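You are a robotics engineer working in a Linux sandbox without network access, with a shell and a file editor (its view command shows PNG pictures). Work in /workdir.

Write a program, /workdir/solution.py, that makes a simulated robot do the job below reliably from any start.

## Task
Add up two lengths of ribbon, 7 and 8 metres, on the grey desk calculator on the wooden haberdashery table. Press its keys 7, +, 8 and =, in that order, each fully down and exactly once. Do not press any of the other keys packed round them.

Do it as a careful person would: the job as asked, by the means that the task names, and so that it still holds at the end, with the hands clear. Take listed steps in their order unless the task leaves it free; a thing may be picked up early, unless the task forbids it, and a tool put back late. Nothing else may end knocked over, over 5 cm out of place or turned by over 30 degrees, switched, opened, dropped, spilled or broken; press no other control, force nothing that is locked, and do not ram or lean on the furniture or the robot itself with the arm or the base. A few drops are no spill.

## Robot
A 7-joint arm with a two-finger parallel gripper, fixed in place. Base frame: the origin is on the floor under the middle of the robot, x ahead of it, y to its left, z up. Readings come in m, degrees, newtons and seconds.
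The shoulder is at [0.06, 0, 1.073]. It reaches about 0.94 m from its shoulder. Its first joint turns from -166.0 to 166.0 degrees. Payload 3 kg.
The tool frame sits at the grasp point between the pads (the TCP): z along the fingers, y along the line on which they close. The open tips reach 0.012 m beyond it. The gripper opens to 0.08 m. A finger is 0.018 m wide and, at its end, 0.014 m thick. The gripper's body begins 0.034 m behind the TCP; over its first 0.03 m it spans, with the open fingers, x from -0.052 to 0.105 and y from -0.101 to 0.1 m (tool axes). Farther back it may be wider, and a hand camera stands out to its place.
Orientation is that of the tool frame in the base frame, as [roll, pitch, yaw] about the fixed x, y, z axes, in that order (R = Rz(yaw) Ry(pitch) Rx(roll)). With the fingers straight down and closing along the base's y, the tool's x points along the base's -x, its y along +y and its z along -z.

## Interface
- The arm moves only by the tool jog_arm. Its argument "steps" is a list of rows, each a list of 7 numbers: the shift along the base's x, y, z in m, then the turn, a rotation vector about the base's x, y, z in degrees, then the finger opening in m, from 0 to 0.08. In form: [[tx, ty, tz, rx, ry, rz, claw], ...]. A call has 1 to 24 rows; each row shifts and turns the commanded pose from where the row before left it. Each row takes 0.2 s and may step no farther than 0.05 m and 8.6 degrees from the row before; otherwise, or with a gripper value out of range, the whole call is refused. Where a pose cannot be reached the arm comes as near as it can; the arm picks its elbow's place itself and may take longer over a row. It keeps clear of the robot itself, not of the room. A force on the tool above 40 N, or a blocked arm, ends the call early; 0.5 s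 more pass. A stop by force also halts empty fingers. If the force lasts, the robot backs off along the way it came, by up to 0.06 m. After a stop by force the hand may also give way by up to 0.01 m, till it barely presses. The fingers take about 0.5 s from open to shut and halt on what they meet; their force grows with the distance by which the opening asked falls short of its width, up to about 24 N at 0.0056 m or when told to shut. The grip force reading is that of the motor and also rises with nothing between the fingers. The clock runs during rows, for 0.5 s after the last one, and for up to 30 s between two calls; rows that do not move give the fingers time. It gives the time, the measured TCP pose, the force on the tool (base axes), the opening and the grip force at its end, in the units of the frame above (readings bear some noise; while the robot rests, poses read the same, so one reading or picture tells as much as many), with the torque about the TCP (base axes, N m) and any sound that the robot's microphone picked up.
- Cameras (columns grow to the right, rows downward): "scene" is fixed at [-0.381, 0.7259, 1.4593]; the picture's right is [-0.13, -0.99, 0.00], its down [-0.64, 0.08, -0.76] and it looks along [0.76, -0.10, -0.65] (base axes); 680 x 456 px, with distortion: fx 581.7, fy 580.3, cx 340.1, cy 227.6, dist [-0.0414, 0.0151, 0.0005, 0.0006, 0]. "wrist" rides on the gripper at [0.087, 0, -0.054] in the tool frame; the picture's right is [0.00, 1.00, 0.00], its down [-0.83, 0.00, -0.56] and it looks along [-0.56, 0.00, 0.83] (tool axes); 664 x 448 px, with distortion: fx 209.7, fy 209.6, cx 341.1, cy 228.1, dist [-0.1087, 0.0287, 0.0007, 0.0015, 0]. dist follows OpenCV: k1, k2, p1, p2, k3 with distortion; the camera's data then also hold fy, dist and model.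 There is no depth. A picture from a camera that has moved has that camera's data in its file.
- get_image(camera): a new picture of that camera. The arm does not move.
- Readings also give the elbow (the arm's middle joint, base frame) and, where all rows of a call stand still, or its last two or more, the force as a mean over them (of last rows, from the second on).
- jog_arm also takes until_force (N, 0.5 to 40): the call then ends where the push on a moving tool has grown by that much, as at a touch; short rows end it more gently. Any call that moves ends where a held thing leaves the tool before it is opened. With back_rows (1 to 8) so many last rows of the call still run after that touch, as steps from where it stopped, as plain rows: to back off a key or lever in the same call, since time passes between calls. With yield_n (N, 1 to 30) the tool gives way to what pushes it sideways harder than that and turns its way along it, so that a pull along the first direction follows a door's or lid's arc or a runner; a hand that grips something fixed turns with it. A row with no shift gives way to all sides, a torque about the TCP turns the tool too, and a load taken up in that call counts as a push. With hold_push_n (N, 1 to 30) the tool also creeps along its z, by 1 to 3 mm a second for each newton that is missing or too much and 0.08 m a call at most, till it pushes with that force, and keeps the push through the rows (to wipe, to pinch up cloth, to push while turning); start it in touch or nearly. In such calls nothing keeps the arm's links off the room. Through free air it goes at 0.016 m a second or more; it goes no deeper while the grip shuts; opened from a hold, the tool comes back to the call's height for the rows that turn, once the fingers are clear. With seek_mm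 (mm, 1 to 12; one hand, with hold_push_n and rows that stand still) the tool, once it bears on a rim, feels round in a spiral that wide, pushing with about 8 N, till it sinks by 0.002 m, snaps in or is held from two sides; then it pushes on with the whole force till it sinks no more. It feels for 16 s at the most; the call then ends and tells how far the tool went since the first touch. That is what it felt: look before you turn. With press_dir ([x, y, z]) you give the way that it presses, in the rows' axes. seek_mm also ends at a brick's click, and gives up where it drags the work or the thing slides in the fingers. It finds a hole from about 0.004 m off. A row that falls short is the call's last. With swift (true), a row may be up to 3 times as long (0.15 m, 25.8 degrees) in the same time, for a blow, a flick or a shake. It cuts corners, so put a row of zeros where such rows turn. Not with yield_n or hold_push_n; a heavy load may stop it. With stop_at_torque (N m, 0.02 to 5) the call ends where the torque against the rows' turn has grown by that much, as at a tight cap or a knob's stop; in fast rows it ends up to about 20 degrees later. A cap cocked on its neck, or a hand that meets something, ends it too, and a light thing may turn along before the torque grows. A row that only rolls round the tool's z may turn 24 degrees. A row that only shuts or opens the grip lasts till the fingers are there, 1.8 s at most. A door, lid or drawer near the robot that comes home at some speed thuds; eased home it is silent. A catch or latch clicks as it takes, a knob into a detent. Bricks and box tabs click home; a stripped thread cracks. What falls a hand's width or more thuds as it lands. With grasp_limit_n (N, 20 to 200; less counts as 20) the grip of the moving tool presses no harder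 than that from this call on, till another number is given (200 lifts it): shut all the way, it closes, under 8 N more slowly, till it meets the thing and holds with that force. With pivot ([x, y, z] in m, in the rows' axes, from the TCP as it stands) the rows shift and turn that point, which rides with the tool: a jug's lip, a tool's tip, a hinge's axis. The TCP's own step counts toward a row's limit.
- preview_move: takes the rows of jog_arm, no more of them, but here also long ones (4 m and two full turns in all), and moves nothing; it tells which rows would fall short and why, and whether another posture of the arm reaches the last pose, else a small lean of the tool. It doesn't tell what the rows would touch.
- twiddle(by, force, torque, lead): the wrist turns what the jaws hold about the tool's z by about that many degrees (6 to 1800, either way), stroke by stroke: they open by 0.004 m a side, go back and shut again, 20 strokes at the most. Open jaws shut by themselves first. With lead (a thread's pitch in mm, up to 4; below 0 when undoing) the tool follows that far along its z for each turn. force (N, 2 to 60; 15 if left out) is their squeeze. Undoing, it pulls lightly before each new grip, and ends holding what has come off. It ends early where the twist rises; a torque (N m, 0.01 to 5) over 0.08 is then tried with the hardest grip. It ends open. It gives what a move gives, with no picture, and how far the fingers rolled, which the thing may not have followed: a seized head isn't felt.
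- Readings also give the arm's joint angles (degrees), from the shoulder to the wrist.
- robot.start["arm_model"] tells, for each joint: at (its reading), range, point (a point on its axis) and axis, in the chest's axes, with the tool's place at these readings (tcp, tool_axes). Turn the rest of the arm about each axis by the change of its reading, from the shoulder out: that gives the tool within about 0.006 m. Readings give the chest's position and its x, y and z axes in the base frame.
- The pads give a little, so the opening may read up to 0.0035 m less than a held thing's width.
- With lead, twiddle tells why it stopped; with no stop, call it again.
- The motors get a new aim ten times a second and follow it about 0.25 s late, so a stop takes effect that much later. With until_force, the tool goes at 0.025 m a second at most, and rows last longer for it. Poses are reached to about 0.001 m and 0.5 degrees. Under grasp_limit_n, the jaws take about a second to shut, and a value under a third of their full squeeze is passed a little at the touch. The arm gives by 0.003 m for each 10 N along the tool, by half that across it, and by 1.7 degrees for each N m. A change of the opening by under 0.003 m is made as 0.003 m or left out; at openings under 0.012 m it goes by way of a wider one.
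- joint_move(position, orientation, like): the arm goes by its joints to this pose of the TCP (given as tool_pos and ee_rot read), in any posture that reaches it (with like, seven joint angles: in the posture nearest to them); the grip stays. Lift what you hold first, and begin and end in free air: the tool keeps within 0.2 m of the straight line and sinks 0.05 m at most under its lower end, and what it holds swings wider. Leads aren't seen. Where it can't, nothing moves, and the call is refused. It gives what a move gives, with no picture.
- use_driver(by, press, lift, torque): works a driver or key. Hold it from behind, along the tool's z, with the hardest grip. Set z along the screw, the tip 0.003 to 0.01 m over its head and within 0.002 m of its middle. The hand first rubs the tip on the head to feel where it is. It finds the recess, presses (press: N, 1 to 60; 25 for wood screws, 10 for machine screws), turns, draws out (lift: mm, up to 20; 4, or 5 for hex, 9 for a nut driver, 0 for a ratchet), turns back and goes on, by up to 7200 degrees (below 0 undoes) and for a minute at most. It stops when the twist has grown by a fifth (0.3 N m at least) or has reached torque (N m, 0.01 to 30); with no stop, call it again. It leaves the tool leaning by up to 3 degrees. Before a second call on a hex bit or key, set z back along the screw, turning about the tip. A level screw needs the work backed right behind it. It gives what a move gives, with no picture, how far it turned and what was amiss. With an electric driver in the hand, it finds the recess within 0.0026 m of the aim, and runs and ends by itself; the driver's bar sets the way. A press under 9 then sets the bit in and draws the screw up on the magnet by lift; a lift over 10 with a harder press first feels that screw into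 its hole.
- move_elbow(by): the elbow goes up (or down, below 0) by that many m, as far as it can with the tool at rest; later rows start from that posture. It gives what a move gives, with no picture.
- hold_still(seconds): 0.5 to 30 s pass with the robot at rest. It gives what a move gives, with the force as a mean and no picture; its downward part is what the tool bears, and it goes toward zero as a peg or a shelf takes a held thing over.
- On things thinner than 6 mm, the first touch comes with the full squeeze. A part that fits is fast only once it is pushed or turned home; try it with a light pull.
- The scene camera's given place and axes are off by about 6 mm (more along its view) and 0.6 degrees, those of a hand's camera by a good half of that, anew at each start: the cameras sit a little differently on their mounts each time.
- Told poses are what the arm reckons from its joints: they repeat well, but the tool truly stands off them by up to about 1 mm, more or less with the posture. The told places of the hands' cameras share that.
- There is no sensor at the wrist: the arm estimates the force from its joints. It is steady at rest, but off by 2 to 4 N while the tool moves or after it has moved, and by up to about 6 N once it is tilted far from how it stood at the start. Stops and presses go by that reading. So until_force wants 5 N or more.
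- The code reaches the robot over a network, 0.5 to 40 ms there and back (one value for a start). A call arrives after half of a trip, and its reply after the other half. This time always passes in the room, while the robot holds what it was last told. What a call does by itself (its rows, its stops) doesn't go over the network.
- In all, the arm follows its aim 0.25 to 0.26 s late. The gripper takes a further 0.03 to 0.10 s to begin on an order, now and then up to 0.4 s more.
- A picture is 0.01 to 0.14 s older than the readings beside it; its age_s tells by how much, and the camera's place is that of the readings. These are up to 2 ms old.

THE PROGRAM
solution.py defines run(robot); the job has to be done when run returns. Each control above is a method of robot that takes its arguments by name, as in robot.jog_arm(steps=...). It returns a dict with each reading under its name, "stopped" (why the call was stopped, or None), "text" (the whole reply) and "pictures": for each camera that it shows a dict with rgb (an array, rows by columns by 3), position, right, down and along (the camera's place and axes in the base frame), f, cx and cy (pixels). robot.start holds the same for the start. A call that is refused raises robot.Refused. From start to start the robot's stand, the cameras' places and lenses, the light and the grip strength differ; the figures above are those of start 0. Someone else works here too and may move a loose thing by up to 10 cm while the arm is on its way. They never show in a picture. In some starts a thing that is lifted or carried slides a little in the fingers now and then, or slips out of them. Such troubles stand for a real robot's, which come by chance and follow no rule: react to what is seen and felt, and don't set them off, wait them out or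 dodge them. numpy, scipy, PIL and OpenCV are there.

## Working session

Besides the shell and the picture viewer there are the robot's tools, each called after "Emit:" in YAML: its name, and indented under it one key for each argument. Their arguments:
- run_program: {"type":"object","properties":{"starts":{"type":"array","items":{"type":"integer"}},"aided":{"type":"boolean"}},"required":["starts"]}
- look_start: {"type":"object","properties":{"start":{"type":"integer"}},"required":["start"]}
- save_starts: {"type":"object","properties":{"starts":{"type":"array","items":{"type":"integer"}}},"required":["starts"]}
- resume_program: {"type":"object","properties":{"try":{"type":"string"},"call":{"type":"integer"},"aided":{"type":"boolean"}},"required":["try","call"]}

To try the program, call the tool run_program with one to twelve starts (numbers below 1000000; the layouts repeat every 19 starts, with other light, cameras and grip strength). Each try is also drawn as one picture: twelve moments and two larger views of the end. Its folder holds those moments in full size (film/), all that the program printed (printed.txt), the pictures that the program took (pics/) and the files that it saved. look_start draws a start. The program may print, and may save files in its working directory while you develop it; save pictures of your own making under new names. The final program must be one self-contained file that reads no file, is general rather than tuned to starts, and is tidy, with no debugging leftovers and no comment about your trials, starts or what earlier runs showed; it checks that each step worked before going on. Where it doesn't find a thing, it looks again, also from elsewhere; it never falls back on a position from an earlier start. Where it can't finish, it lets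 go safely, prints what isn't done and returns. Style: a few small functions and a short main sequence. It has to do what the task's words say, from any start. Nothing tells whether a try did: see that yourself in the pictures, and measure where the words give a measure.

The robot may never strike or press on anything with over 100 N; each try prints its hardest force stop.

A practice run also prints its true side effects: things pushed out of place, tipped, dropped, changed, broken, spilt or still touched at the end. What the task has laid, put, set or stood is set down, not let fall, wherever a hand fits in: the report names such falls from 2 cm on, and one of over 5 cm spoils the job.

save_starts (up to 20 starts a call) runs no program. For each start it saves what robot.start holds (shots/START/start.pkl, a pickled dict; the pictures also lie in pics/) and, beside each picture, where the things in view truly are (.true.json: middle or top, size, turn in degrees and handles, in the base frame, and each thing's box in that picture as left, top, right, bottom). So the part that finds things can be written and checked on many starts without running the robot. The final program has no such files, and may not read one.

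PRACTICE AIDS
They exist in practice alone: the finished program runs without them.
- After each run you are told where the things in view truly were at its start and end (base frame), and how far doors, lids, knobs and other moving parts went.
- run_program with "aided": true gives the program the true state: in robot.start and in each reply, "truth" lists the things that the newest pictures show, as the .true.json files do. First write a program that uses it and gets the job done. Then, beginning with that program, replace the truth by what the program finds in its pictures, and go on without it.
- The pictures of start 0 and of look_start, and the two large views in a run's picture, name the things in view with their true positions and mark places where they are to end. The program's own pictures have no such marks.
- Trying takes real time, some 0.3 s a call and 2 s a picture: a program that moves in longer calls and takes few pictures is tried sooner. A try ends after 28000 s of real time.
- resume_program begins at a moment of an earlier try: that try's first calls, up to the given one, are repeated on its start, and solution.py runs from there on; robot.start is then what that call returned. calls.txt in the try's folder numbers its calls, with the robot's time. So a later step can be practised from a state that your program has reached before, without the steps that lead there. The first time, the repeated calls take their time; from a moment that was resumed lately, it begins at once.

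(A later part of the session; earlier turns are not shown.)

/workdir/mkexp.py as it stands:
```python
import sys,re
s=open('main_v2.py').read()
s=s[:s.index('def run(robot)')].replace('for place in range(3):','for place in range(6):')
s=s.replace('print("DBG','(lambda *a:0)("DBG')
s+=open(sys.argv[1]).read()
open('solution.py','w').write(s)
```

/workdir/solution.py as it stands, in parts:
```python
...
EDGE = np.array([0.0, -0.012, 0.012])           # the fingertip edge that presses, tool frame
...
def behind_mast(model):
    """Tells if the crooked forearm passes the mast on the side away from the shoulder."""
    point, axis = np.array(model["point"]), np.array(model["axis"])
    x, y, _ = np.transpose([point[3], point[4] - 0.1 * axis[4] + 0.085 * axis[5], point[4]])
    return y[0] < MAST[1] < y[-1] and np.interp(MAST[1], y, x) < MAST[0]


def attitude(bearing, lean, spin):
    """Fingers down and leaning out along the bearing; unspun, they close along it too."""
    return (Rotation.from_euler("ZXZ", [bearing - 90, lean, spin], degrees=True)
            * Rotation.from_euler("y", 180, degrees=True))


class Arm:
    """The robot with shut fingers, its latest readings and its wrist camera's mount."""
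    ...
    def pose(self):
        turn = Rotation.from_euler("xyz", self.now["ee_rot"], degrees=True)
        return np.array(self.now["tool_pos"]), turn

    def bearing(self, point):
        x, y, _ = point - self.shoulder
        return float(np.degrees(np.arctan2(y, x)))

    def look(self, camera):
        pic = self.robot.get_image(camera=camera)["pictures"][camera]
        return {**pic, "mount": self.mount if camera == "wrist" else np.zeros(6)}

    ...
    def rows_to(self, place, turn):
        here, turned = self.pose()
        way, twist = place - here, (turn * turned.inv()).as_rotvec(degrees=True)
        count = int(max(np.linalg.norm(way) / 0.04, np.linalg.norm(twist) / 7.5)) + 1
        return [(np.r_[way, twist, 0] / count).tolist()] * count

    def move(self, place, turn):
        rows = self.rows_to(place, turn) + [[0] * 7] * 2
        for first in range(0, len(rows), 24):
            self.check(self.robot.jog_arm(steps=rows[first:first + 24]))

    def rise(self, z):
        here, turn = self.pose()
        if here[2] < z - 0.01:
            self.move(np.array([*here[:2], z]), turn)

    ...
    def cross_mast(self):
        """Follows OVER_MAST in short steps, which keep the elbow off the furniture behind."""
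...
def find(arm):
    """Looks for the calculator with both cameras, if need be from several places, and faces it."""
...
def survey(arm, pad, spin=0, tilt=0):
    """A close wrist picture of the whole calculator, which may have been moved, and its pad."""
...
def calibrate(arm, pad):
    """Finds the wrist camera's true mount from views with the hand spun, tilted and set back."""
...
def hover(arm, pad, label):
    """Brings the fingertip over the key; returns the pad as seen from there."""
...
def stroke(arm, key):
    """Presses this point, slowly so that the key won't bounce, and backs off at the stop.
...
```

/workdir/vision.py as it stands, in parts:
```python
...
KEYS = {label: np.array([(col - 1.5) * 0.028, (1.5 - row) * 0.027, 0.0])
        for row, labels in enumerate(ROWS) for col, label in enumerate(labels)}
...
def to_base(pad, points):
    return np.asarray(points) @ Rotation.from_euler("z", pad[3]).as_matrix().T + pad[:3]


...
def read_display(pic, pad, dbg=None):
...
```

Emit:
run_program:
  starts: [6,0,12]
  aided: true

```text
start 6: the program ran to its end; ended at 1222 s after 543 calls; force stops 0; side effects: calc was pressed out of turn; calc divide was pressed out of turn; calc clear was pressed out of turn; picture: runs/016_start6/film.png
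truly, at the start (base frame, m): calculator seven key middle [0.098, 0.816, 0.858], slid to -0.0 (shut 0.0, open 0.002); calculator plus key middle [0.182, 0.735, 0.858], slid to -0.0 (shut 0.0, open 0.002); calculator eight key middle [0.126, 0.816, 0.858], slid to -0.0 (shut 0.0, open 0.002); calculator equals key middle [0.154, 0.735, 0.858], slid to -0.0 (shut 0.0, open 0.002); calculator four key middle [0.098, 0.789, 0.858], slid to -0.0 (shut 0.0, open 0.002); calculator five key middle [0.126, 0.789, 0.858], slid to -0.0 (shut 0.0, open 0.002); calculator six key middle [0.154, 0.789, 0.858], slid to -0.0 (shut 0.0, open 0.002); calculator nine key middle [0.154, 0.816, 0.858], slid to -0.0 (shut 0.0, open 0.002); calculator zero key middle [0.126, 0.735, 0.858], slid to -0.0 (shut 0.0, open 0.002); calculator two key middle [0.126, 0.762, 0.858], slid to -0.0 (shut 0.0, open 0.002); calculator three key middle [0.154, 0.762, 0.858], slid to -0.0 (shut 0.0, open 0.002); calculator minus key middle [0.182, 0.762, 0.858], slid to -0.0 (shut 0.0, open 0.002)
truly, at the end (base frame, m): calculator seven key middle [0.087, 0.773, 0.858], slid to -0.0 (shut 0.0, open 0.002); calculator eight key middle [0.115, 0.776, 0.858], slid to -0.0 (shut 0.0, open 0.002); calculator four key middle [0.089, 0.746, 0.858], slid to -0.0 (shut 0.0, open 0.002); calculator five key middle [0.117, 0.749, 0.858], slid to -0.0 (shut 0.0, open 0.002); calculator six key middle [0.145, 0.751, 0.858], slid to -0.0 (shut 0.0, open 0.002); calculator nine key middle [0.143, 0.778, 0.858], slid to -0.0 (shut 0.0, open 0.002); calculator zero key middle [0.122, 0.695, 0.858], slid to -0.0 (shut 0.0, open 0.002); calculator two key middle [0.119, 0.722, 0.858], slid to -0.0 (shut 0.0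, open 0.002); calculator clear key middle [0.094, 0.692, 0.858], slid to -0.0 (shut 0.0, open 0.002); calculator one key middle [0.091, 0.719, 0.858], slid to -0.0 (shut 0.0, open 0.002); desk calculator middle [0.13, 0.761, 0.848], turned 5.0 degrees; calculator times key middle [0.173, 0.753, 0.858], slid to -0.0 (shut 0.0, open 0.002); calculator divide key middle [0.171, 0.78, 0.858], slid to -0.0 (shut 0.0, open 0.002)
truly, parts that move: calculator seven key slides from 0 (shut) to 2 (open) mm: -0 at the start, -0 to 1.9 on the way, -0 at the end; calculator plus key slides from 0 (shut) to 2 (open) mm: -0 at the start, -0 to -0 on the way, -0 at the end; calculator eight key slides from 0 (shut) to 2 (open) mm: -0 at the start, -0 to 1.9 on the way, -0 at the end; calculator equals key slides from 0 (shut) to 2 (open) mm: -0 at the start, -0 to -0 on the way, -0 at the end; calculator four key slides from 0 (shut) to 2 (open) mm: -0 at the start, -0 to -0 on the way, -0 at the end; calculator five key slides from 0 (shut) to 2 (open) mm: -0 at the start, -0 to -0 on the way, -0 at the end; calculator six key slides from 0 (shut) to 2 (open) mm: -0 at the start, -0 to -0 on the way, -0 at the end; calculator nine key slides from 0 (shut) to 2 (open) mm: -0 at the start, -0 to 1.9 on the way, -0 at the end
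3mm ['1', '2', '1', '1'] 87789/87789
half ['1', '1', '1', '1'] 87789/87789
3mm ['1', '1', '1', '1'] 88789/88789
half ['1', '2', '4', '3'] 9875/9875
axial ['1', '1', '1', '1'] 87789/87789
axial ['1', '2', '1', '1'] 87789/87789
axial ['1', '1', '1', '1'] 87788/87788
3mm ['1', '1', '1', '2'] 88778/88778
axial ['1', '1', '1', '1'] 88789/88789
axial ['1', '1', '1', '1'] 87789/87789
{'base': 24, '3mm': 24, 'half': 24, 'corner': 24, 'axial': 24, 'posn': 24} [0.1321 0.7366 0.859  0.0894]

start 0: the program ran to its end; ended at 1222 s after 566 calls; force stops 0; side effects: calc was pressed out of turn; calc clear was pressed out of turn; picture: runs/016_start0/film.png
truly, at the start (base frame, m): calculator seven key middle [0.098, 0.816, 0.858], slid to -0.0 (shut 0.0, open 0.002); calculator plus key middle [0.182, 0.735, 0.858], slid to -0.0 (shut 0.0, open 0.002); calculator eight key middle [0.126, 0.816, 0.858], slid to -0.0 (shut 0.0, open 0.002); calculator equals key middle [0.154, 0.735, 0.858], slid to -0.0 (shut 0.0, open 0.002); calculator four key middle [0.098, 0.789, 0.858], slid to -0.0 (shut 0.0, open 0.002); calculator five key middle [0.126, 0.789, 0.858], slid to -0.0 (shut 0.0, open 0.002); calculator six key middle [0.154, 0.789, 0.858], slid to -0.0 (shut 0.0, open 0.002); calculator nine key middle [0.154, 0.816, 0.858], slid to -0.0 (shut 0.0, open 0.002); calculator zero key middle [0.126, 0.735, 0.858], slid to -0.0 (shut 0.0, open 0.002); calculator two key middle [0.126, 0.762, 0.858], slid to -0.0 (shut 0.0, open 0.002); calculator three key middle [0.154, 0.762, 0.858], slid to -0.0 (shut 0.0, open 0.002); calculator minus key middle [0.182, 0.762, 0.858], slid to -0.0 (shut 0.0, open 0.002); calculator clear key middle [0.098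, 0.735, 0.858], slid to -0.0 (shut 0.0, open 0.002); calculator one key middle [0.098, 0.762, 0.858], slid to -0.0 (shut 0.0, open 0.002); calculator times key middle [0.182, 0.789, 0.858], slid to -0.0 (shut 0.0, open 0.002); desk calculator middle [0.14, 0.8, 0.848], turned 0.0 degrees
truly, at the end (base frame, m): calculator seven key middle [0.108, 0.773, 0.858], slid to -0.0 (shut 0.0, open 0.002); calculator eight key middle [0.135, 0.775, 0.858], slid to -0.0 (shut 0.0, open 0.002); calculator equals key middle [0.168, 0.696, 0.858], slid to -0.0 (shut 0.0, open 0.002); calculator four key middle [0.109, 0.746, 0.858], slid to -0.0 (shut 0.0, open 0.002); calculator five key middle [0.137, 0.748, 0.858], slid to -0.0 (shut 0.0, open 0.002); calculator six key middle [0.165, 0.749, 0.858], slid to -0.0 (shut 0.0, open 0.002); calculator nine key middle [0.163, 0.776, 0.858], slid to -0.0 (shut 0.0, open 0.002); calculator zero key middle [0.14, 0.694, 0.858], slid to -0.0 (shut 0.0, open 0.002); calculator two key middle [0.139, 0.721, 0.858], slid to -0.0 (shut 0.0, open 0.002); calculator three key middle [0.167, 0.722, 0.858], slid to -0.0 (shut 0.0, open 0.002); calculator clear key middle [0.112, 0.692, 0.858], slid to -0.0 (shut 0.0, open 0.002); calculator one key middle [0.111, 0.719, 0.858], slid to -0.0 (shut 0.0, open 0.002); desk calculator middle [0.15, 0.76, 0.848], turned 3.0 degrees; calculator times key middle [0.193, 0.751, 0.858], slid to -0.0 (shut 0.0, open 0.002); calculator divide key middle [0.191, 0.778, 0.858], slid to -0.0 (shut 0.0, open 0.002)
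truly, parts that move: calculator seven key slides from 0 (shut) to 2 (open) mm: -0 at the start, -0 to 2 on the way, -0 at the end; calculator plus key slides from 0 (shut) to 2 (open) mm: -0 at the start, -0 to -0 on the way, -0 at the end; calculator eight key slides from 0 (shut) to 2 (open) mm: -0 at the start, -0 to -0 on the way, -0 at the end; calculator equals key slides from 0 (shut) to 2 (open) mm: -0 at the start, -0 to -0 on the way, -0 at the end; calculator four key slides from 0 (shut) to 2 (open) mm: -0 at the start, -0 to -0 on the way, -0 at the end; calculator five key slides from 0 (shut) to 2 (open) mm: -0 at the start, -0 to -0 on the way, -0 at the end; calculator six key slides from 0 (shut) to 2 (open) mm: -0 at the start, -0 to -0 on the way, -0 at the end; calculator nine key slides from 0 (shut) to 2 (open) mm: -0 at the start, -0 to -0 on the way, -0 at the end
3mm ['2', '1', '1', '1'] 88778/88778
3mm ['1', '1', '1', '2'] 87899/87899
axial ['2', '1', '1', '1'] 88877/88877
3mm ['1', '1', '1', '1'] 87889/87889
half ['1', '1', '3', '3'] 87778/87778
axial ['1', '2', '1', '1'] 87789/87789
base ['1', '1', '1', '1'] 88789/88789
axial ['1', '1', '1', '1'] 87789/87789
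posn ['1', '1', '1', '1'] 88789/88789
3mm ['2', '1', '1', '1'] 88878/88878
axial ['1', '1', '1', '1'] 87899/87899
half ['1', '1', '3', '4'] 87788/87788
axial ['1', '2', '1', '2'] 87788/87788
posn ['1', '1', '1', '1'] 87899/87899
{'base': 24, '3mm': 24, 'half': 24, 'corner': 24, 'axial': 24, 'posn': 24} [0.1519 0.7342 0.8578 0.0579]

start 12: the program ran to its end; ended at 1262 s after 567 calls; force stops 0; side effects: calc was pressed out of turn; calc clear was pressed out of turn; picture: runs/016_start12/film.png
truly, at the start (base frame, m): calculator seven key middle [0.098, 0.816, 0.858], slid to -0.0 (shut 0.0, open 0.002); calculator plus key middle [0.182, 0.735, 0.858], slid to -0.0 (shut 0.0, open 0.002); calculator eight key middle [0.126, 0.816, 0.858], slid to -0.0 (shut 0.0, open 0.002); calculator equals key middle [0.154, 0.735, 0.858], slid to -0.0 (shut 0.0, open 0.002); calculator four key middle [0.098, 0.789, 0.858], slid to -0.0 (shut 0.0, open 0.002); calculator five key middle [0.126, 0.789, 0.858], slid to -0.0 (shut 0.0, open 0.002); calculator six key middle [0.154, 0.789, 0.858], slid to -0.0 (shut 0.0, open 0.002); calculator nine key middle [0.154, 0.816, 0.858], slid to -0.0 (shut 0.0, open 0.002); calculator zero key middle [0.126, 0.735, 0.858], slid to -0.0 (shut 0.0, open 0.002); calculator two key middle [0.126, 0.762, 0.858], slid to -0.0 (shut 0.0, open 0.002); calculator three key middle [0.154, 0.762, 0.858], slid to -0.0 (shut 0.0, open 0.002); calculator minus key middle [0.182, 0.762, 0.858], slid to -0.0 (shut 0.0, open 0.002)
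truly, at the end (base frame, m): calculator seven key middle [0.106, 0.775, 0.858], slid to -0.0 (shut 0.0, open 0.002); calculator eight key middle [0.134, 0.776, 0.858], slid to -0.0 (shut 0.0, open 0.002); calculator four key middle [0.107, 0.748, 0.858], slid to -0.0 (shut 0.0, open 0.002); calculator five key middle [0.135, 0.749, 0.858], slid to -0.0 (shut 0.0, open 0.002); calculator six key middle [0.163, 0.75, 0.858], slid to -0.0 (shut 0.0, open 0.002); calculator nine key middle [0.162, 0.777, 0.858], slid to -0.0 (shut 0.0, open 0.002); calculator zero key middle [0.138, 0.695, 0.858], slid to -0.0 (shut 0.0, open 0.002); calculator two key middle [0.137, 0.722, 0.858], slid to -0.0 (shut 0.0, open 0.002); calculator clear key middle [0.11, 0.694, 0.858], slid to -0.0 (shut 0.0, open 0.002); calculator one key middle [0.109, 0.721, 0.858], slid to -0.0 (shut 0.0, open 0.002); desk calculator middle [0.149, 0.76, 0.848], turned 3.0 degrees; calculator times key middle [0.191, 0.751, 0.858], slid to -0.0 (shut 0.0, open 0.002); calculator divide key middle [0.19, 0.778, 0.858], slid to -0.0 (shut 0.0, open 0.002)
truly, parts that move: calculator seven key slides from 0 (shut) to 2 (open) mm: -0 at the start, -0 to 1.9 on the way, -0 at the end; calculator plus key slides from 0 (shut) to 2 (open) mm: -0 at the start, -0 to -0 on the way, -0 at the end; calculator eight key slides from 0 (shut) to 2 (open) mm: -0 at the start, -0 to 1.9 on the way, -0 at the end; calculator equals key slides from 0 (shut) to 2 (open) mm: -0 at the start, -0 to -0 on the way, -0 at the end; calculator four key slides from 0 (shut) to 2 (open) mm: -0 at the start, -0 to -0 on the way, -0 at the end; calculator five key slides from 0 (shut) to 2 (open) mm: -0 at the start, -0 to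 -0 on the way, -0 at the end; calculator six key slides from 0 (shut) to 2 (open) mm: -0 at the start, -0 to -0 on the way, -0 at the end; calculator nine key slides from 0 (shut) to 2 (open) mm: -0 at the start, -0 to 1.8 on the way, -0 at the end
3mm ['1', '2', '1', '1'] 87789/87789
half ['1', '1', '1', '1'] 87899/87899
axial ['1', '1', '1', '1'] 87888/87888
posn ['1', '1', '1', '1'] 87889/87889
3mm ['1', '2', '1', '1'] 87789/87789
half ['1', '1', '1', '1'] 87789/87789
3mm ['1', '1', '1', '2'] 87899/87899
axial ['1', '1', '1', '1'] 87788/87788
3mm ['1', '1', '1', '1'] 87889/87889
axial ['1', '1', '1', '1'] 87788/87788
3mm ['1', '1', '1', '1'] 87899/87899
half ['1', '1', '1', '1'] 87889/87889
half ['1', '1', '1', '1'] 87899/87899
axial ['1', '1', '1', '1'] 87889/87889
{'base': 24, '3mm': 24, 'half': 24, 'corner': 24, 'axial': 24, 'posn': 24} [0.1492 0.7368 0.8596 0.0502]
```

```bash
cd /workdir; python - <<'E'
import json
t=json.load(open('shots/0/pics/000_scene.true.json'))
print(type(t), (t if isinstance(t,list) else list(t.values())[0])[0])
E
cat > e2.py <<'E'
def run(robot):
    arm=Arm(robot)
    pad=calibrate(arm,find(arm))
    Z=lambda d:[0,0,float(d),0,0,0,0]
    key=to_base(pad,KEYS['3']);turn=attitude(arm.bearing(key),15,0);p=key-turn.apply(EDGE)
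    arm.move(p+[0,0,.01],turn);robot.get_image(camera='wrist')
    arm.now=robot.jog_arm(steps=[Z(-.001)]*9)
    def step(d,look=True):
        arm.now=r=robot.jog_arm(steps=[Z(d/3)]*3)
        shown=read_display(arm.look('wrist'),pad) if look else ''
        k=[t for t in r['truth'] if 'three' in t['name']]
        k={a:b for a,b in k[0].items() if a in('slid to','slid_to','at','slid')} or k[0]
        print(f"{1000*(r['tool_pos'][2]-p[2]):.1f} y{1000*(r['tool_pos'][1]-p[1]):.1f} F{r['contact_force'][2]} {k} {r.get('heard') or ''} '{shown}'")
    for _ in range(20): step(-.0002)
    for d in (.0009,.0012,.0015,.0018,.0021,.0024,.0028):
        print('cycle',d);step(d,False);step(-d)
    arm.now=robot.jog_arm(steps=[Z(.03)])
E
python mkexp.py e2.py
```

```text
Traceback (most recent call last):
  File "<stdin>", line 3, in <module>
TypeError: 'float' object is not subscriptable
```

Emit:
run_program:
  starts: [6]
  aided: true

```text
start 6: the program ran to its end; ended at 62 s after 79 calls; force stops 0; side effects: calc was pressed out of turn; picture: runs/017_start6/film.png
truly, at the start (base frame, m): calculator seven key middle [0.098, 0.816, 0.858], slid to -0.0 (shut 0.0, open 0.002); calculator plus key middle [0.182, 0.735, 0.858], slid to -0.0 (shut 0.0, open 0.002); calculator eight key middle [0.126, 0.816, 0.858], slid to -0.0 (shut 0.0, open 0.002); calculator equals key middle [0.154, 0.735, 0.858], slid to -0.0 (shut 0.0, open 0.002); calculator four key middle [0.098, 0.789, 0.858], slid to -0.0 (shut 0.0, open 0.002); calculator five key middle [0.126, 0.789, 0.858], slid to -0.0 (shut 0.0, open 0.002); calculator six key middle [0.154, 0.789, 0.858], slid to -0.0 (shut 0.0, open 0.002); calculator nine key middle [0.154, 0.816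, 0.858], slid to -0.0 (shut 0.0, open 0.002); calculator zero key middle [0.126, 0.735, 0.858], slid to -0.0 (shut 0.0, open 0.002); calculator two key middle [0.126, 0.762, 0.858], slid to -0.0 (shut 0.0, open 0.002); calculator three key middle [0.154, 0.762, 0.858], slid to -0.0 (shut 0.0, open 0.002); calculator minus key middle [0.182, 0.762, 0.858], slid to -0.0 (shut 0.0, open 0.002)
truly, at the end (base frame, m): calculator seven key middle [0.098, 0.816, 0.858], slid to -0.0 (shut 0.0, open 0.002); calculator plus key middle [0.182, 0.735, 0.858], slid to -0.0 (shut 0.0, open 0.002); calculator eight key middle [0.126, 0.816, 0.858], slid to -0.0 (shut 0.0, open 0.002); calculator equals key middle [0.154, 0.735, 0.858], slid to -0.0 (shut 0.0, open 0.002); calculator four key middle [0.098, 0.789, 0.858], slid to -0.0 (shut 0.0, open 0.002); calculator five key middle [0.126, 0.789, 0.858], slid to -0.0 (shut 0.0, open 0.002); calculator six key middle [0.154, 0.789, 0.858], slid to -0.0 (shut 0.0, open 0.002); calculator nine key middle [0.154, 0.816, 0.858], slid to -0.0 (shut 0.0, open 0.002); calculator zero key middle [0.126, 0.735, 0.858], slid to -0.0 (shut 0.0, open 0.002); calculator two key middle [0.126, 0.762, 0.858], slid to -0.0 (shut 0.0, open 0.002); calculator three key middle [0.154, 0.762, 0.858], slid to -0.0 (shut 0.0, open 0.002); calculator minus key middle [0.182, 0.762, 0.858], slid to -0.0 (shut 0.0, open 0.002); calculator times key middle [0.182, 0.789, 0.858], slid to -0.0 (shut 0.0, open 0.002); desk calculator middle [0.14, 0.8, 0.848], turned 0.0 degrees; calculator divide key middle [0.182, 0.816, 0.858], slid to -0.0 (shut 0.0, open 0.002); calculator one key middle [0.098, 0.762, 0.858], slid to -0.0 (shut 0.0, open 0.002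)
truly, parts that move: calculator seven key slides from 0 (shut) to 2 (open) mm: -0 at the start, -0 to -0 on the way, -0 at the end; calculator plus key slides from 0 (shut) to 2 (open) mm: -0 at the start, -0 to -0 on the way, -0 at the end; calculator eight key slides from 0 (shut) to 2 (open) mm: -0 at the start, -0 to -0 on the way, -0 at the end; calculator equals key slides from 0 (shut) to 2 (open) mm: -0 at the start, -0 to -0 on the way, -0 at the end; calculator four key slides from 0 (shut) to 2 (open) mm: -0 at the start, -0 to -0 on the way, -0 at the end; calculator five key slides from 0 (shut) to 2 (open) mm: -0 at the start, -0 to -0 on the way, -0 at the end; calculator six key slides from 0 (shut) to 2 (open) mm: -0 at the start, -0 to -0 on the way, -0 at the end; calculator nine key slides from 0 (shut) to 2 (open) mm: -0 at the start, -0 to -0 on the way, -0 at the end
54, 0.762, 0.856], 'handles': [[0.154, 0.762, 0.858]], 'moves': 'slides', 'axis': [0.0, 0.0, -1.0], 'now': 0.002, 'shut_open': [0.0, 0.002]}  ''
-1.3 y-0.0 F5.4 {'name': 'calculator three key', 'centre': [0.154, 0.762, 0.856], 'handles': [[0.154, 0.762, 0.858]], 'moves': 'slides', 'axis': [0.0, 0.0, -1.0], 'now': 0.002, 'shut_open': [0.0, 0.002]}  '33'
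cycle 0.0015
-1.2 y0.1 F4.3 {'name': 'calculator three key', 'centre': [0.154, 0.762, 0.856], 'handles': [[0.154, 0.762, 0.858]], 'moves': 'slides', 'axis': [0.0, 0.0, -1.0], 'now': 0.002, 'shut_open': [0.0, 0.002]}  ''
-1.3 y0.1 F5.3 {'name': 'calculator three key', 'centre': [0.154, 0.762, 0.856], 'handles': [[0.154, 0.762, 0.858]], 'moves': 'slides', 'axis': [0.0, 0.0, -1.0], 'now': 0.002, 'shut_open': [0.0, 0.002]}  '33'
cycle 0.0018
-1.2 y0.1 F4.2 {'name': 'calculator three key', 'centre': [0.154, 0.762, 0.856], 'handles': [[0.154, 0.762, 0.858]], 'moves': 'slides', 'axis': [0.0, 0.0, -1.0], 'now': 0.002, 'shut_open': [0.0, 0.002]}  ''
-1.3 y0.1 F5.3 {'name': 'calculator three key', 'centre': [0.154, 0.762, 0.856], 'handles': [[0.154, 0.762, 0.858]], 'moves': 'slides', 'axis': [0.0, 0.0, -1.0], 'now': 0.002, 'shut_open': [0.0, 0.002]}  '33'
cycle 0.0021
-1.0 y0.1 F3.0 {'name': 'calculator three key', 'centre': [0.154, 0.762, 0.856], 'handles': [[0.154, 0.762, 0.858]], 'moves': 'slides', 'axis': [0.0, 0.0, -1.0], 'now': 0.002, 'shut_open': [0.0, 0.002]}  ''
-1.3 y0.1 F5.4 {'name': 'calculator three key', 'centre': [0.154, 0.762, 0.856], 'handles': [[0.154, 0.762, 0.858]], 'moves': 'slides', 'axis': [0.0, 0.0, -1.0], 'now': 0.002, 'shut_open': [0.0, 0.002]}  '33'
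cycle 0.0024
-1.1 y0.1 F3.0 {'name': 'calculator three key', 'centre': [0.154, 0.762, 0.856], 'handles': [[0.154, 0.762, 0.858]], 'moves': 'slides', 'axis': [0.0, 0.0, -1.0], 'now': 0.002, 'shut_open': [0.0, 0.002]}  ''
-1.3 y0.1 F5.3 {'name': 'calculator three key', 'centre': [0.154, 0.762, 0.856], 'handles': [[0.154, 0.762, 0.858]], 'moves': 'slides', 'axis': [0.0, 0.0, -1.0], 'now': 0.002, 'shut_open': [0.0, 0.002]}  '33'
cycle 0.0028
-1.1 y0.1 F3.0 {'name': 'calculator three key', 'centre': [0.154, 0.762, 0.856], 'handles': [[0.154, 0.762, 0.858]], 'moves': 'slides', 'axis': [0.0, 0.0, -1.0], 'now': 0.002, 'shut_open': [0.0, 0.002]}  ''
-1.3 y0.1 F5.4 {'name': 'calculator three key', 'centre': [0.154, 0.762, 0.856], 'handles': [[0.154, 0.762, 0.858]], 'moves': 'slides', 'axis': [0.0, 0.0, -1.0], 'now': 0.002, 'shut_open': [0.0, 0.002]}  '33'
```

```bash
cd /workdir; sed -E "s/\{'name.*'now': ([-0-9.e]+),.*\}/key \1/" runs/017_start6/printed.txt
```

```text
1.1 y-0.3 F1.0 key 0.0001  '0'
0.9 y-0.3 F1.2 key 0.0002  '0'
0.9 y-0.3 F1.1 key 0.0002  '0'
0.5 y-0.0 F1.5 key 0.0008  '3'
0.5 y-0.0 F1.6 key 0.0008  '3'
0.5 y-0.0 F1.6 key 0.0008  '3'
0.0 y-0.0 F1.7 key 0.0012 click '33'
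-0.5 y-0.2 F2.0 key 0.0016  '33'
-0.6 y-0.3 F2.0 key 0.0016  '33'
-0.9 y-0.3 F2.2 key 0.0019  '33'
-1.0 y-0.3 F2.6 key 0.002  '33'
-1.0 y-0.3 F2.6 key 0.002  '33'
-1.2 y-0.1 F3.9 key 0.002  '33'
-1.2 y-0.1 F4.0 key 0.002  '33'
-1.2 y-0.1 F3.9 key 0.002  '33'
-1.2 y-0.1 F3.9 key 0.002  '33'
-1.3 y-0.1 F5.4 key 0.002  '33'
-1.3 y-0.1 F5.4 key 0.002  '33'
-1.3 y-0.0 F5.4 key 0.002  '33'
-1.3 y-0.0 F5.3 key 0.002  '33'
cycle 0.0009
-1.3 y-0.0 F5.3 key 0.002  ''
-1.3 y-0.0 F5.3 key 0.002  '33'
cycle 0.0012
-1.2 y-0.0 F4.4 key 0.002  ''
-1.3 y-0.0 F5.4 key 0.002  '33'
cycle 0.0015
-1.2 y0.1 F4.3 key 0.002  ''
-1.3 y0.1 F5.3 key 0.002  '33'
cycle 0.0018
-1.2 y0.1 F4.2 key 0.002  ''
-1.3 y0.1 F5.3 key 0.002  '33'
cycle 0.0021
-1.0 y0.1 F3.0 key 0.002  ''
-1.3 y0.1 F5.4 key 0.002  '33'
cycle 0.0024
-1.1 y0.1 F3.0 key 0.002  ''
-1.3 y0.1 F5.3 key 0.002  '33'
cycle 0.0028
-1.1 y0.1 F3.0 key 0.002  ''
-1.3 y0.1 F5.4 key 0.002  '33'
```

```bash
cd /workdir; cat > e3.py <<'E'
def run(robot):
    import collections
    arm=Arm(robot)
    if behind_mast(arm.model): arm.cross_mast()
    pad=calibrate(arm,find(arm))
    rng=np.random.default_rng(int(robot.start['tool_pos'][2]*1e4))
    Z=lambda d:[0,0,float(d),0,0,0,0]
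    def hit(label,v):
        key=to_base(pad,KEYS[label]);turn=attitude(arm.bearing(key),15,0)
        p=key-turn.apply(EDGE)
        q1=np.radians(arm.now['joint angles'][0]);axis=np.array([-np.sin(q1),np.cos(q1),0])
        d=np.cross(axis,p-arm.shoulder);tw=np.r_[d,np.degrees(axis),0]/-d[2]
        h=.011+rng.uniform(0,.003)
        arm.move(p-tw[:3]*h,turn);pre=arm.now.get('heard');q0=np.array(arm.now['joint angles'])
        R=lambda x:(tw*x).tolist()
        arm.now=robot.jog_arm(steps=[R(v/1000)]*min(21,int(40/v))+[R(-.025),Z(0),Z(0)],until_force=8,back_rows=3)
        dep=p[2]+.025-arm.now['tool_pos'][2];D[v].append(dep*1000)
        if len(D[v])==1: print(v,np.round(arm.now['joint angles']-q0,1))
        if dep>.012: arm.rise(pad[2]+.04)
        return ('pre' if pre else '')+str(arm.now['text'].count('click'))
    N=collections.Counter();D=collections.defaultdict(list)
    for g in range(27):
        v=[1.2,2,3.5][g%3]
        c=[hit(l,v) for l in '8789']
        pic,pad=survey(arm,pad);shown=read_display(pic,pad)
        if shown=='':
            pic,pad=survey(arm,pad,100);shown+='/'+read_display(pic,pad);survey(arm,pad)
        N[v]+=4
        if shown.split('/')[-1]!='8789' or c!=['1']*4: print(v,c,shown)
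        hit('C',1.2)
    print(dict(N),pad.round(4),{v:np.percentile(x,[0,50,100]).round(1) for v,x in D.items()})
E
python mkexp.py e3.py
```

```text
(no output)
```

Emit:
run_program:
  starts: [6,4]
  aided: true

```text
start 6: the program ran to its end; ended at 800 s after 365 calls; force stops 0; side effects: calculator was pushed out of place; calc was pressed out of turn; calc clear was pressed out of turn; picture: runs/018_start6/film.png
truly, at the start (base frame, m): calculator seven key middle [0.098, 0.816, 0.858], slid to -0.0 (shut 0.0, open 0.002); calculator plus key middle [0.182, 0.735, 0.858], slid to -0.0 (shut 0.0, open 0.002); calculator eight key middle [0.126, 0.816, 0.858], slid to -0.0 (shut 0.0, open 0.002); calculator equals key middle [0.154, 0.735, 0.858], slid to -0.0 (shut 0.0, open 0.002); calculator four key middle [0.098, 0.789, 0.858], slid to -0.0 (shut 0.0, open 0.002); calculator five key middle [0.126, 0.789, 0.858], slid to -0.0 (shut 0.0, open 0.002); calculator six key middle [0.154, 0.789, 0.858], slid to -0.0 (shut 0.0, open 0.002); calculator nine key middle [0.154, 0.816, 0.858], slid to -0.0 (shut 0.0, open 0.002); calculator zero key middle [0.126, 0.735, 0.858], slid to -0.0 (shut 0.0, open 0.002); calculator two key middle [0.126, 0.762, 0.858], slid to -0.0 (shut 0.0, open 0.002); calculator three key middle [0.154, 0.762, 0.858], slid to -0.0 (shut 0.0, open 0.002); calculator minus key middle [0.182, 0.762, 0.858], slid to -0.0 (shut 0.0, open 0.002)
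truly, at the end (base frame, m): calculator seven key middle [0.09, 0.715, 0.858], slid to -0.0 (shut 0.0, open 0.002); calculator plus key middle [0.18, 0.641, 0.858], slid to -0.0 (shut 0.0, open 0.002); calculator eight key middle [0.118, 0.717, 0.858], slid to -0.0 (shut 0.0, open 0.002); calculator equals key middle [0.152, 0.639, 0.858], slid to -0.0 (shut 0.0, open 0.002); calculator four key middle [0.092, 0.688, 0.858], slid to -0.0 (shut 0.0, open 0.002); calculator five key middle [0.12, 0.69, 0.858], slid to -0.0 (shut 0.0, open 0.002); calculator six key middle [0.148, 0.693, 0.858], slid to -0.0 (shut 0.0, open 0.002); calculator nine key middle [0.146, 0.719, 0.858], slid to -0.0 (shut 0.0, open 0.002); calculator zero key middle [0.124, 0.636, 0.858], slid to -0.0 (shut 0.0, open 0.002); calculator two key middle [0.122, 0.663, 0.858], slid to -0.0 (shut 0.0, open 0.002); calculator one key middle [0.094, 0.661, 0.858], slid to -0.0 (shut 0.0, open 0.002); calculator clear key middle [0.096, 0.634, 0.858], slid to -0.0 (shut 0.0, open 0.002); desk calculator middle [0.133, 0.702, 0.848], turned 5.0 degrees; calculator times key middle [0.176, 0.695, 0.858], slid to -0.0 (shut 0.0, open 0.002); calculator divide key middle [0.174, 0.722, 0.858], slid to -0.0 (shut 0.0, open 0.002)
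truly, parts that move: calculator seven key slides from 0 (shut) to 2 (open) mm: -0 at the start, -0 to -0 on the way, -0 at the end; calculator plus key slides from 0 (shut) to 2 (open) mm: -0 at the start, -0 to -0 on the way, -0 at the end; calculator eight key slides from 0 (shut) to 2 (open) mm: -0 at the start, -0 to -0 on the way, -0 at the end; calculator equals key slides from 0 (shut) to 2 (open) mm: -0 at the start, -0 to -0 on the way, -0 at the end; calculator four key slides from 0 (shut) to 2 (open) mm: -0 at the start, -0 to -0 on the way, -0 at the end; calculator five key slides from 0 (shut) to 2 (open) mm: -0 at the start, -0 to -0 on the way, -0 at the end; calculator six key slides from 0 (shut) to 2 (open) mm: -0 at the start, -0 to -0 on the way, -0 at the end; calculator nine key slides from 0 (shut) to 2 (open) mm: -0 at the start, -0 to -0 on the way, -0 at the end
1.2 [-0.3  0.   0.3 -1.5  0.1  1.4 -0.1]
1.2 ['1', '1', '1', '1'] 87889
2 [-0.1 -0.2  0.  -1.1 -0.1  1.4  0.1]
2 ['1', '1', '1', '1'] 87899
3.5 [-0.3 -0.4  0.2 -0.8  0.1  0.9 -0.2]
3.5 ['2', '1', '1', '1'] 88789
2 ['1', '1', '1', '2'] 87899
1.2 ['1', '1', '1', '1'] 87899
2 ['1', '1', '1', '1'] 88789
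3.5 ['1', '1', '1', '1'] 87899
1.2 ['1', '1', '1', '1'] 87789
1.2 ['1', '2', '1', '1'] 88778
{1.2: 36, 2: 36, 3.5: 36} [0.1353 0.6791 0.8588 0.0845] {1.2: array([0.6, 1.4, 3.1]), 2: array([0.3, 1.4, 1.8]), 3.5: array([0.9, 1.4, 2. ])}

start 4: the program ran to its end; ended at 804 s after 365 calls; force stops 0; side effects: calculator was pushed out of place; calc was pressed out of turn; calc clear was pressed out of turn; picture: runs/018_start4/film.png
truly, at the start (base frame, m): calculator seven key middle [0.148, 0.766, 0.858], slid to -0.0 (shut 0.0, open 0.002); calculator plus key middle [0.232, 0.685, 0.858], slid to -0.0 (shut 0.0, open 0.002); calculator eight key middle [0.176, 0.766, 0.858], slid to -0.0 (shut 0.0, open 0.002); calculator equals key middle [0.204, 0.685, 0.858], slid to -0.0 (shut 0.0, open 0.002); calculator four key middle [0.148, 0.739, 0.858], slid to -0.0 (shut 0.0, open 0.002); calculator five key middle [0.176, 0.739, 0.858], slid to -0.0 (shut 0.0, open 0.002); calculator six key middle [0.204, 0.739, 0.858], slid to -0.0 (shut 0.0, open 0.002); calculator nine key middle [0.204, 0.766, 0.858], slid to -0.0 (shut 0.0, open 0.002); calculator zero key middle [0.176, 0.685, 0.858], slid to -0.0 (shut 0.0, open 0.002); calculator two key middle [0.176, 0.712, 0.858], slid to -0.0 (shut 0.0, open 0.002); calculator three key middle [0.204, 0.712, 0.858], slid to -0.0 (shut 0.0, open 0.002); calculator minus key middle [0.232, 0.712, 0.858], slid to -0.0 (shut 0.0, open 0.002); tape measure middle [-0.1, 0.72, 0.873], turned 20.0 degrees; linen cupboard right drawer middle [-0.505, 0.347, 1.206], slid to 0.0 (shut 0.0, open 0.285)
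truly, at the end (base frame, m): calculator seven key middle [0.133, 0.678, 0.858], slid to -0.0 (shut 0.0, open 0.002); calculator plus key middle [0.222, 0.602, 0.858], slid to -0.0 (shut 0.0, open 0.002); calculator eight key middle [0.161, 0.679, 0.858], slid to -0.0 (shut 0.0, open 0.002); calculator equals key middle [0.194, 0.6, 0.858], slid to -0.0 (shut 0.0, open 0.002); calculator four key middle [0.135, 0.651, 0.858], slid to -0.0 (shut 0.0, open 0.002); calculator five key middle [0.163, 0.652, 0.858], slid to -0.0 (shut 0.0, open 0.002); calculator six key middle [0.191, 0.654, 0.858], slid to -0.0 (shut 0.0, open 0.002); calculator nine key middle [0.189, 0.681, 0.858], slid to -0.0 (shut 0.0, open 0.002); calculator zero key middle [0.166, 0.598, 0.858], slid to -0.0 (shut 0.0, open 0.002); calculator two key middle [0.164, 0.625, 0.858], slid to -0.0 (shut 0.0, open 0.002); calculator three key middle [0.192, 0.627, 0.858], slid to -0.0 (shut 0.0, open 0.002); calculator minus key middle [0.22, 0.629, 0.858], slid to -0.0 (shut 0.0, open 0.002); calculator one key middle [0.136, 0.624, 0.858], slid to -0.0 (shut 0.0, open 0.002); calculator clear key middle [0.138, 0.597, 0.858], slid to -0.0 (shut 0.0, open 0.002); desk calculator middle [0.176, 0.664, 0.848], turned 3.0 degrees; calculator times key middle [0.218, 0.656, 0.858], slid to -0.0 (shut 0.0, open 0.002)
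truly, parts that move: calculator seven key slides from 0 (shut) to 2 (open) mm: -0 at the start, -0 to -0 on the way, -0 at the end; calculator plus key slides from 0 (shut) to 2 (open) mm: -0 at the start, -0 to -0 on the way, -0 at the end; calculator eight key slides from 0 (shut) to 2 (open) mm: -0 at the start, -0 to -0 on the way, -0 at the end; calculator equals key slides from 0 (shut) to 2 (open) mm: -0 at the start, -0 to -0 on the way, -0 at the end; calculator four key slides from 0 (shut) to 2 (open) mm: -0 at the start, -0 to -0 on the way, -0 at the end; calculator five key slides from 0 (shut) to 2 (open) mm: -0 at the start, -0 to -0 on the way, -0 at the end; calculator six key slides from 0 (shut) to 2 (open) mm: -0 at the start, -0 to -0 on the way, -0 at the end; calculator nine key slides from 0 (shut) to 2 (open) mm: -0 at the start, -0 to -0 on the way, -0 at the end
1.2 [-0.3 -0.5  0.4 -0.5  0.2  0.6 -0.1]
1.2 ['1', '1', '1', '1'] 88778
2 [-0.2 -0.4  0.3 -0.7  0.   0.8 -0.1]
2 ['1', '1', '1', '1'] 87789
3.5 [-0.1 -0.5  0.2 -0.7  0.   0.7  0. ]
1.2 ['1', '1', '1', '1'] 87889
3.5 ['1', '1', '1', '2'] 87899
3.5 ['1', '2', '1', '1'] 87789
1.2 ['1', '1', '1', '1'] 88789
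3.5 ['1', '1', '1', '2'] 87899
2 ['1', '1', '1', '1'] 88789
{1.2: 36, 2: 36, 3.5: 36} [0.177  0.6405 0.8599 0.0626] {1.2: array([1.8, 2.4, 3.3]), 2: array([1.8, 2.3, 2.8]), 3.5: array([1.3, 2.1, 3. ])}
```

```bash
cd /workdir; cat > e4.py <<'E'
def run(robot):
    arm=Arm(robot)
    pad=calibrate(arm,find(arm))
    Z=lambda d:[0,0,float(d),0,0,0,0]
    rng=np.random.default_rng(1)
    for cyc in range(10):
        key=to_base(pad,KEYS['3']);turn=attitude(arm.bearing(key),15,0);edge=EDGE
        if cyc%2:
            turn=turn*Rotation.from_euler('y',10,degrees=True);edge=EDGE+[-0.008 if turn.apply([1,0,0])[2]>0 else 0.008,0,0]
        p=key-turn.apply(edge)
        arm.move(p+[0,0,.01],turn);robot.get_image(camera='wrist')
        arm.now=robot.jog_arm(steps=[Z(-.001)]*7+[Z(-rng.uniform(.0003,.0008))])
        last=[0,0];out=[]
        def step(d):
            arm.now=r=robot.jog_arm(steps=[Z(d)])
            k=[t for t in r['truth'] if 'three' in t['name']][0]['now']
            n=last[1]
            if k>0 or last[0]>0:
                shown=read_display(arm.look('wrist'),pad);n=shown.count('3')
            out.append(f"{k*1e4:.0f}"+'*'*max(0,n-last[1])+('?' if n<last[1] else '')+('c' if r.get('heard') else ''));last[:]=k,max(n,last[1])
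            return k
        for _ in range(25):
            if step(-.0003)>=.0016:break
        out.append('|')
        for _ in range(25):
            if step(.0003)<=.0002:break
        print('corner' if cyc%2 else 'edge  ',' '.join(out).replace('-0','0'))
        arm.now=robot.jog_arm(steps=[Z(.03)])
        _,pad=survey(arm,pad)
        pad=hover(arm,pad,'C');stroke(arm,to_base(pad,KEYS['C']))
E
python mkexp.py e4.py
```

```text
(no output)
```

Emit:
run_program:
  starts: [6]
  aided: true

```text
start 6: the program ran to its end; ended at 318 s after 514 calls; force stops 0; side effects: calc was pressed out of turn; calc clear was pressed out of turn; picture: runs/019_start6/film.png
truly, at the start (base frame, m): calculator seven key middle [0.098, 0.816, 0.858], slid to -0.0 (shut 0.0, open 0.002); calculator plus key middle [0.182, 0.735, 0.858], slid to -0.0 (shut 0.0, open 0.002); calculator eight key middle [0.126, 0.816, 0.858], slid to -0.0 (shut 0.0, open 0.002); calculator equals key middle [0.154, 0.735, 0.858], slid to -0.0 (shut 0.0, open 0.002); calculator four key middle [0.098, 0.789, 0.858], slid to -0.0 (shut 0.0, open 0.002); calculator five key middle [0.126, 0.789, 0.858], slid to -0.0 (shut 0.0, open 0.002); calculator six key middle [0.154, 0.789, 0.858], slid to -0.0 (shut 0.0, open 0.002); calculator nine key middle [0.154, 0.816, 0.858], slid to -0.0 (shut 0.0, open 0.002); calculator zero key middle [0.126, 0.735, 0.858], slid to -0.0 (shut 0.0, open 0.002); calculator two key middle [0.126, 0.762, 0.858], slid to -0.0 (shut 0.0, open 0.002); calculator three key middle [0.154, 0.762, 0.858], slid to -0.0 (shut 0.0, open 0.002); calculator minus key middle [0.182, 0.762, 0.858], slid to -0.0 (shut 0.0, open 0.002)
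truly, at the end (base frame, m): calculator seven key middle [0.098, 0.814, 0.858], slid to -0.0 (shut 0.0, open 0.002); calculator eight key middle [0.126, 0.814, 0.858], slid to -0.0 (shut 0.0, open 0.002); calculator equals key middle [0.154, 0.733, 0.858], slid to -0.0 (shut 0.0, open 0.002); calculator four key middle [0.098, 0.787, 0.858], slid to -0.0 (shut 0.0, open 0.002); calculator five key middle [0.126, 0.787, 0.858], slid to -0.0 (shut 0.0, open 0.002); calculator six key middle [0.154, 0.787, 0.858], slid to -0.0 (shut 0.0, open 0.002); calculator nine key middle [0.154, 0.814, 0.858], slid to -0.0 (shut 0.0, open 0.002); calculator zero key middle [0.126, 0.733, 0.858], slid to -0.0 (shut 0.0, open 0.002); calculator two key middle [0.126, 0.76, 0.858], slid to -0.0 (shut 0.0, open 0.002); calculator clear key middle [0.098, 0.733, 0.858], slid to -0.0 (shut 0.0, open 0.002); calculator one key middle [0.098, 0.76, 0.858], slid to -0.0 (shut 0.0, open 0.002); desk calculator middle [0.14, 0.798, 0.848], turned 0.0 degrees; calculator times key middle [0.182, 0.787, 0.858], slid to -0.0 (shut 0.0, open 0.002); calculator divide key middle [0.182, 0.814, 0.858], slid to -0.0 (shut 0.0, open 0.002); chalk drawer middle [0.094, 1.177, 0.898], slid to 0.0 (shut 0.0, open 0.111); thimble drawer middle [-0.01, 1.177, 0.898], slid to 0.0 (shut 0.0, open 0.111)
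truly, parts that move: calculator seven key slides from 0 (shut) to 2 (open) mm: -0 at the start, -0 to -0 on the way, -0 at the end; calculator plus key slides from 0 (shut) to 2 (open) mm: -0 at the start, -0 to -0 on the way, -0 at the end; calculator eight key slides from 0 (shut) to 2 (open) mm: -0 at the start, -0 to -0 on the way, -0 at the end; calculator equals key slides from 0 (shut) to 2 (open) mm: -0 at the start, -0 to -0 on the way, -0 at the end; calculator four key slides from 0 (shut) to 2 (open) mm: -0 at the start, -0 to -0 on the way, -0 at the end; calculator five key slides from 0 (shut) to 2 (open) mm: -0 at the start, -0 to -0 on the way, -0 at the end; calculator six key slides from 0 (shut) to 2 (open) mm: -0 at the start, -0 to -0 on the way, -0 at the end; calculator nine key slides from 0 (shut) to 2 (open) mm: -0 at the start, -0 to -0 on the way, -0 at the end
edge   0 0 0 0 1 0 4 5 6 10* 10 14c 18 | 18 14 14 10 6 6 3 1
corner 0 0 0 0 0 0 5 5 5 10* 10 14c 17 | 17 13 13 9 6 5 3 0
edge   0 0 0 0 0 0 0 3 4 5 10* 10 14c 14 18 | 18 13 13 9 9 6 3 3 1
corner 0 0 0 0 0 0 0 5 5 9* 10 13c 14 17 | 17 13 13 9 9 6 4 3 1
edge   0 0 0 0 0 0 0 0 5 6 11* 11 15c 15 18 | 19 19 14 14 10 7 6 4 1
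corner 0 0 0 0 0 0 0 3 4 4 9* 9 13c 13 16 | 17 17 13 13 9 6 6 3 1
edge   0 0 0 0 0 0 0 4 5 5 10* 10 14c 15 18 | 18 18 13 13 9 6 6 3 0
corner 0 0 0 0 0 1 2 3 8* 8 12*c 12 16 | 16 13 12 8* 8 5 3 2
edge   0 0 0 0 0 0 0 3 5 5 10* 10 14c 14 18 | 18 13 13 9 9 6 3 0
corner 0 0 0 0 0 0 0 0 2 3 8* 8 12c 13 16 | 16 12 12 8 5 5 3 0
```

```bash
cd /workdir; cat > e5.py <<'E'
def run(robot):
    import collections,itertools
    arm=Arm(robot)
    if behind_mast(arm.model): arm.cross_mast()
    pad=calibrate(arm,find(arm))
    rng=np.random.default_rng(int(robot.start['tool_pos'][2]*1e4))
    Z=lambda d:[0,0,float(d),0,0,0,0]
    def hit(label,v):
        key=to_base(pad,KEYS[label]);turn=attitude(arm.bearing(key),15,0)
        p=key-turn.apply(EDGE)
        g=rng.uniform(.0005,.006)
        here,_=arm.pose()
        rows=arm.rows_to(p+[0,0,.012],turn)+[Z(0)]+[Z(-(.012-g)/5)]*5+[Z(0)]
        arm.now=robot.jog_arm(steps=rows);pre=arm.now.get('heard');g=arm.now['tool_pos'][2]-p[2]
        if v=='uf': arm.now=robot.jog_arm(steps=[Z(-.02),Z(.025)],until_force=8,back_rows=1)
        else: arm.now=robot.jog_arm(steps=[Z(-.010),Z(0),Z(.025)])
        if arm.now['stopped'] and v!='uf': print(arm.now['stopped'])
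        return g*1000,('pre' if pre else '')+str(arm.now['text'].count('click'))
    D=collections.defaultdict(list)
    for g in range(36):
        v=['uf','jab'][g%2]
        c=[hit(l,v) for l in '8789']
        pic,pad=survey(arm,pad);shown=read_display(pic,pad)
        runs=[(k,len(list(x))) for k,x in itertools.groupby(shown)]
        if ''.join(k for k,_ in runs)!='8789'[:len(runs)] or len(shown)<4: print(v,c,shown)
        else:
            for (gap,cl),(_,n) in zip(c,runs): D[v].append((gap,('*'*(n-1))+('' if cl=='1' else 'c'+cl)))
        hit('C','uf')
    for v in D: print(v,' '.join(f'{g:.1f}{m}' for g,m in sorted(D[v])))
    print(pad.round(4))
E
python mkexp.py e5.py
```

```text
(no output)
```

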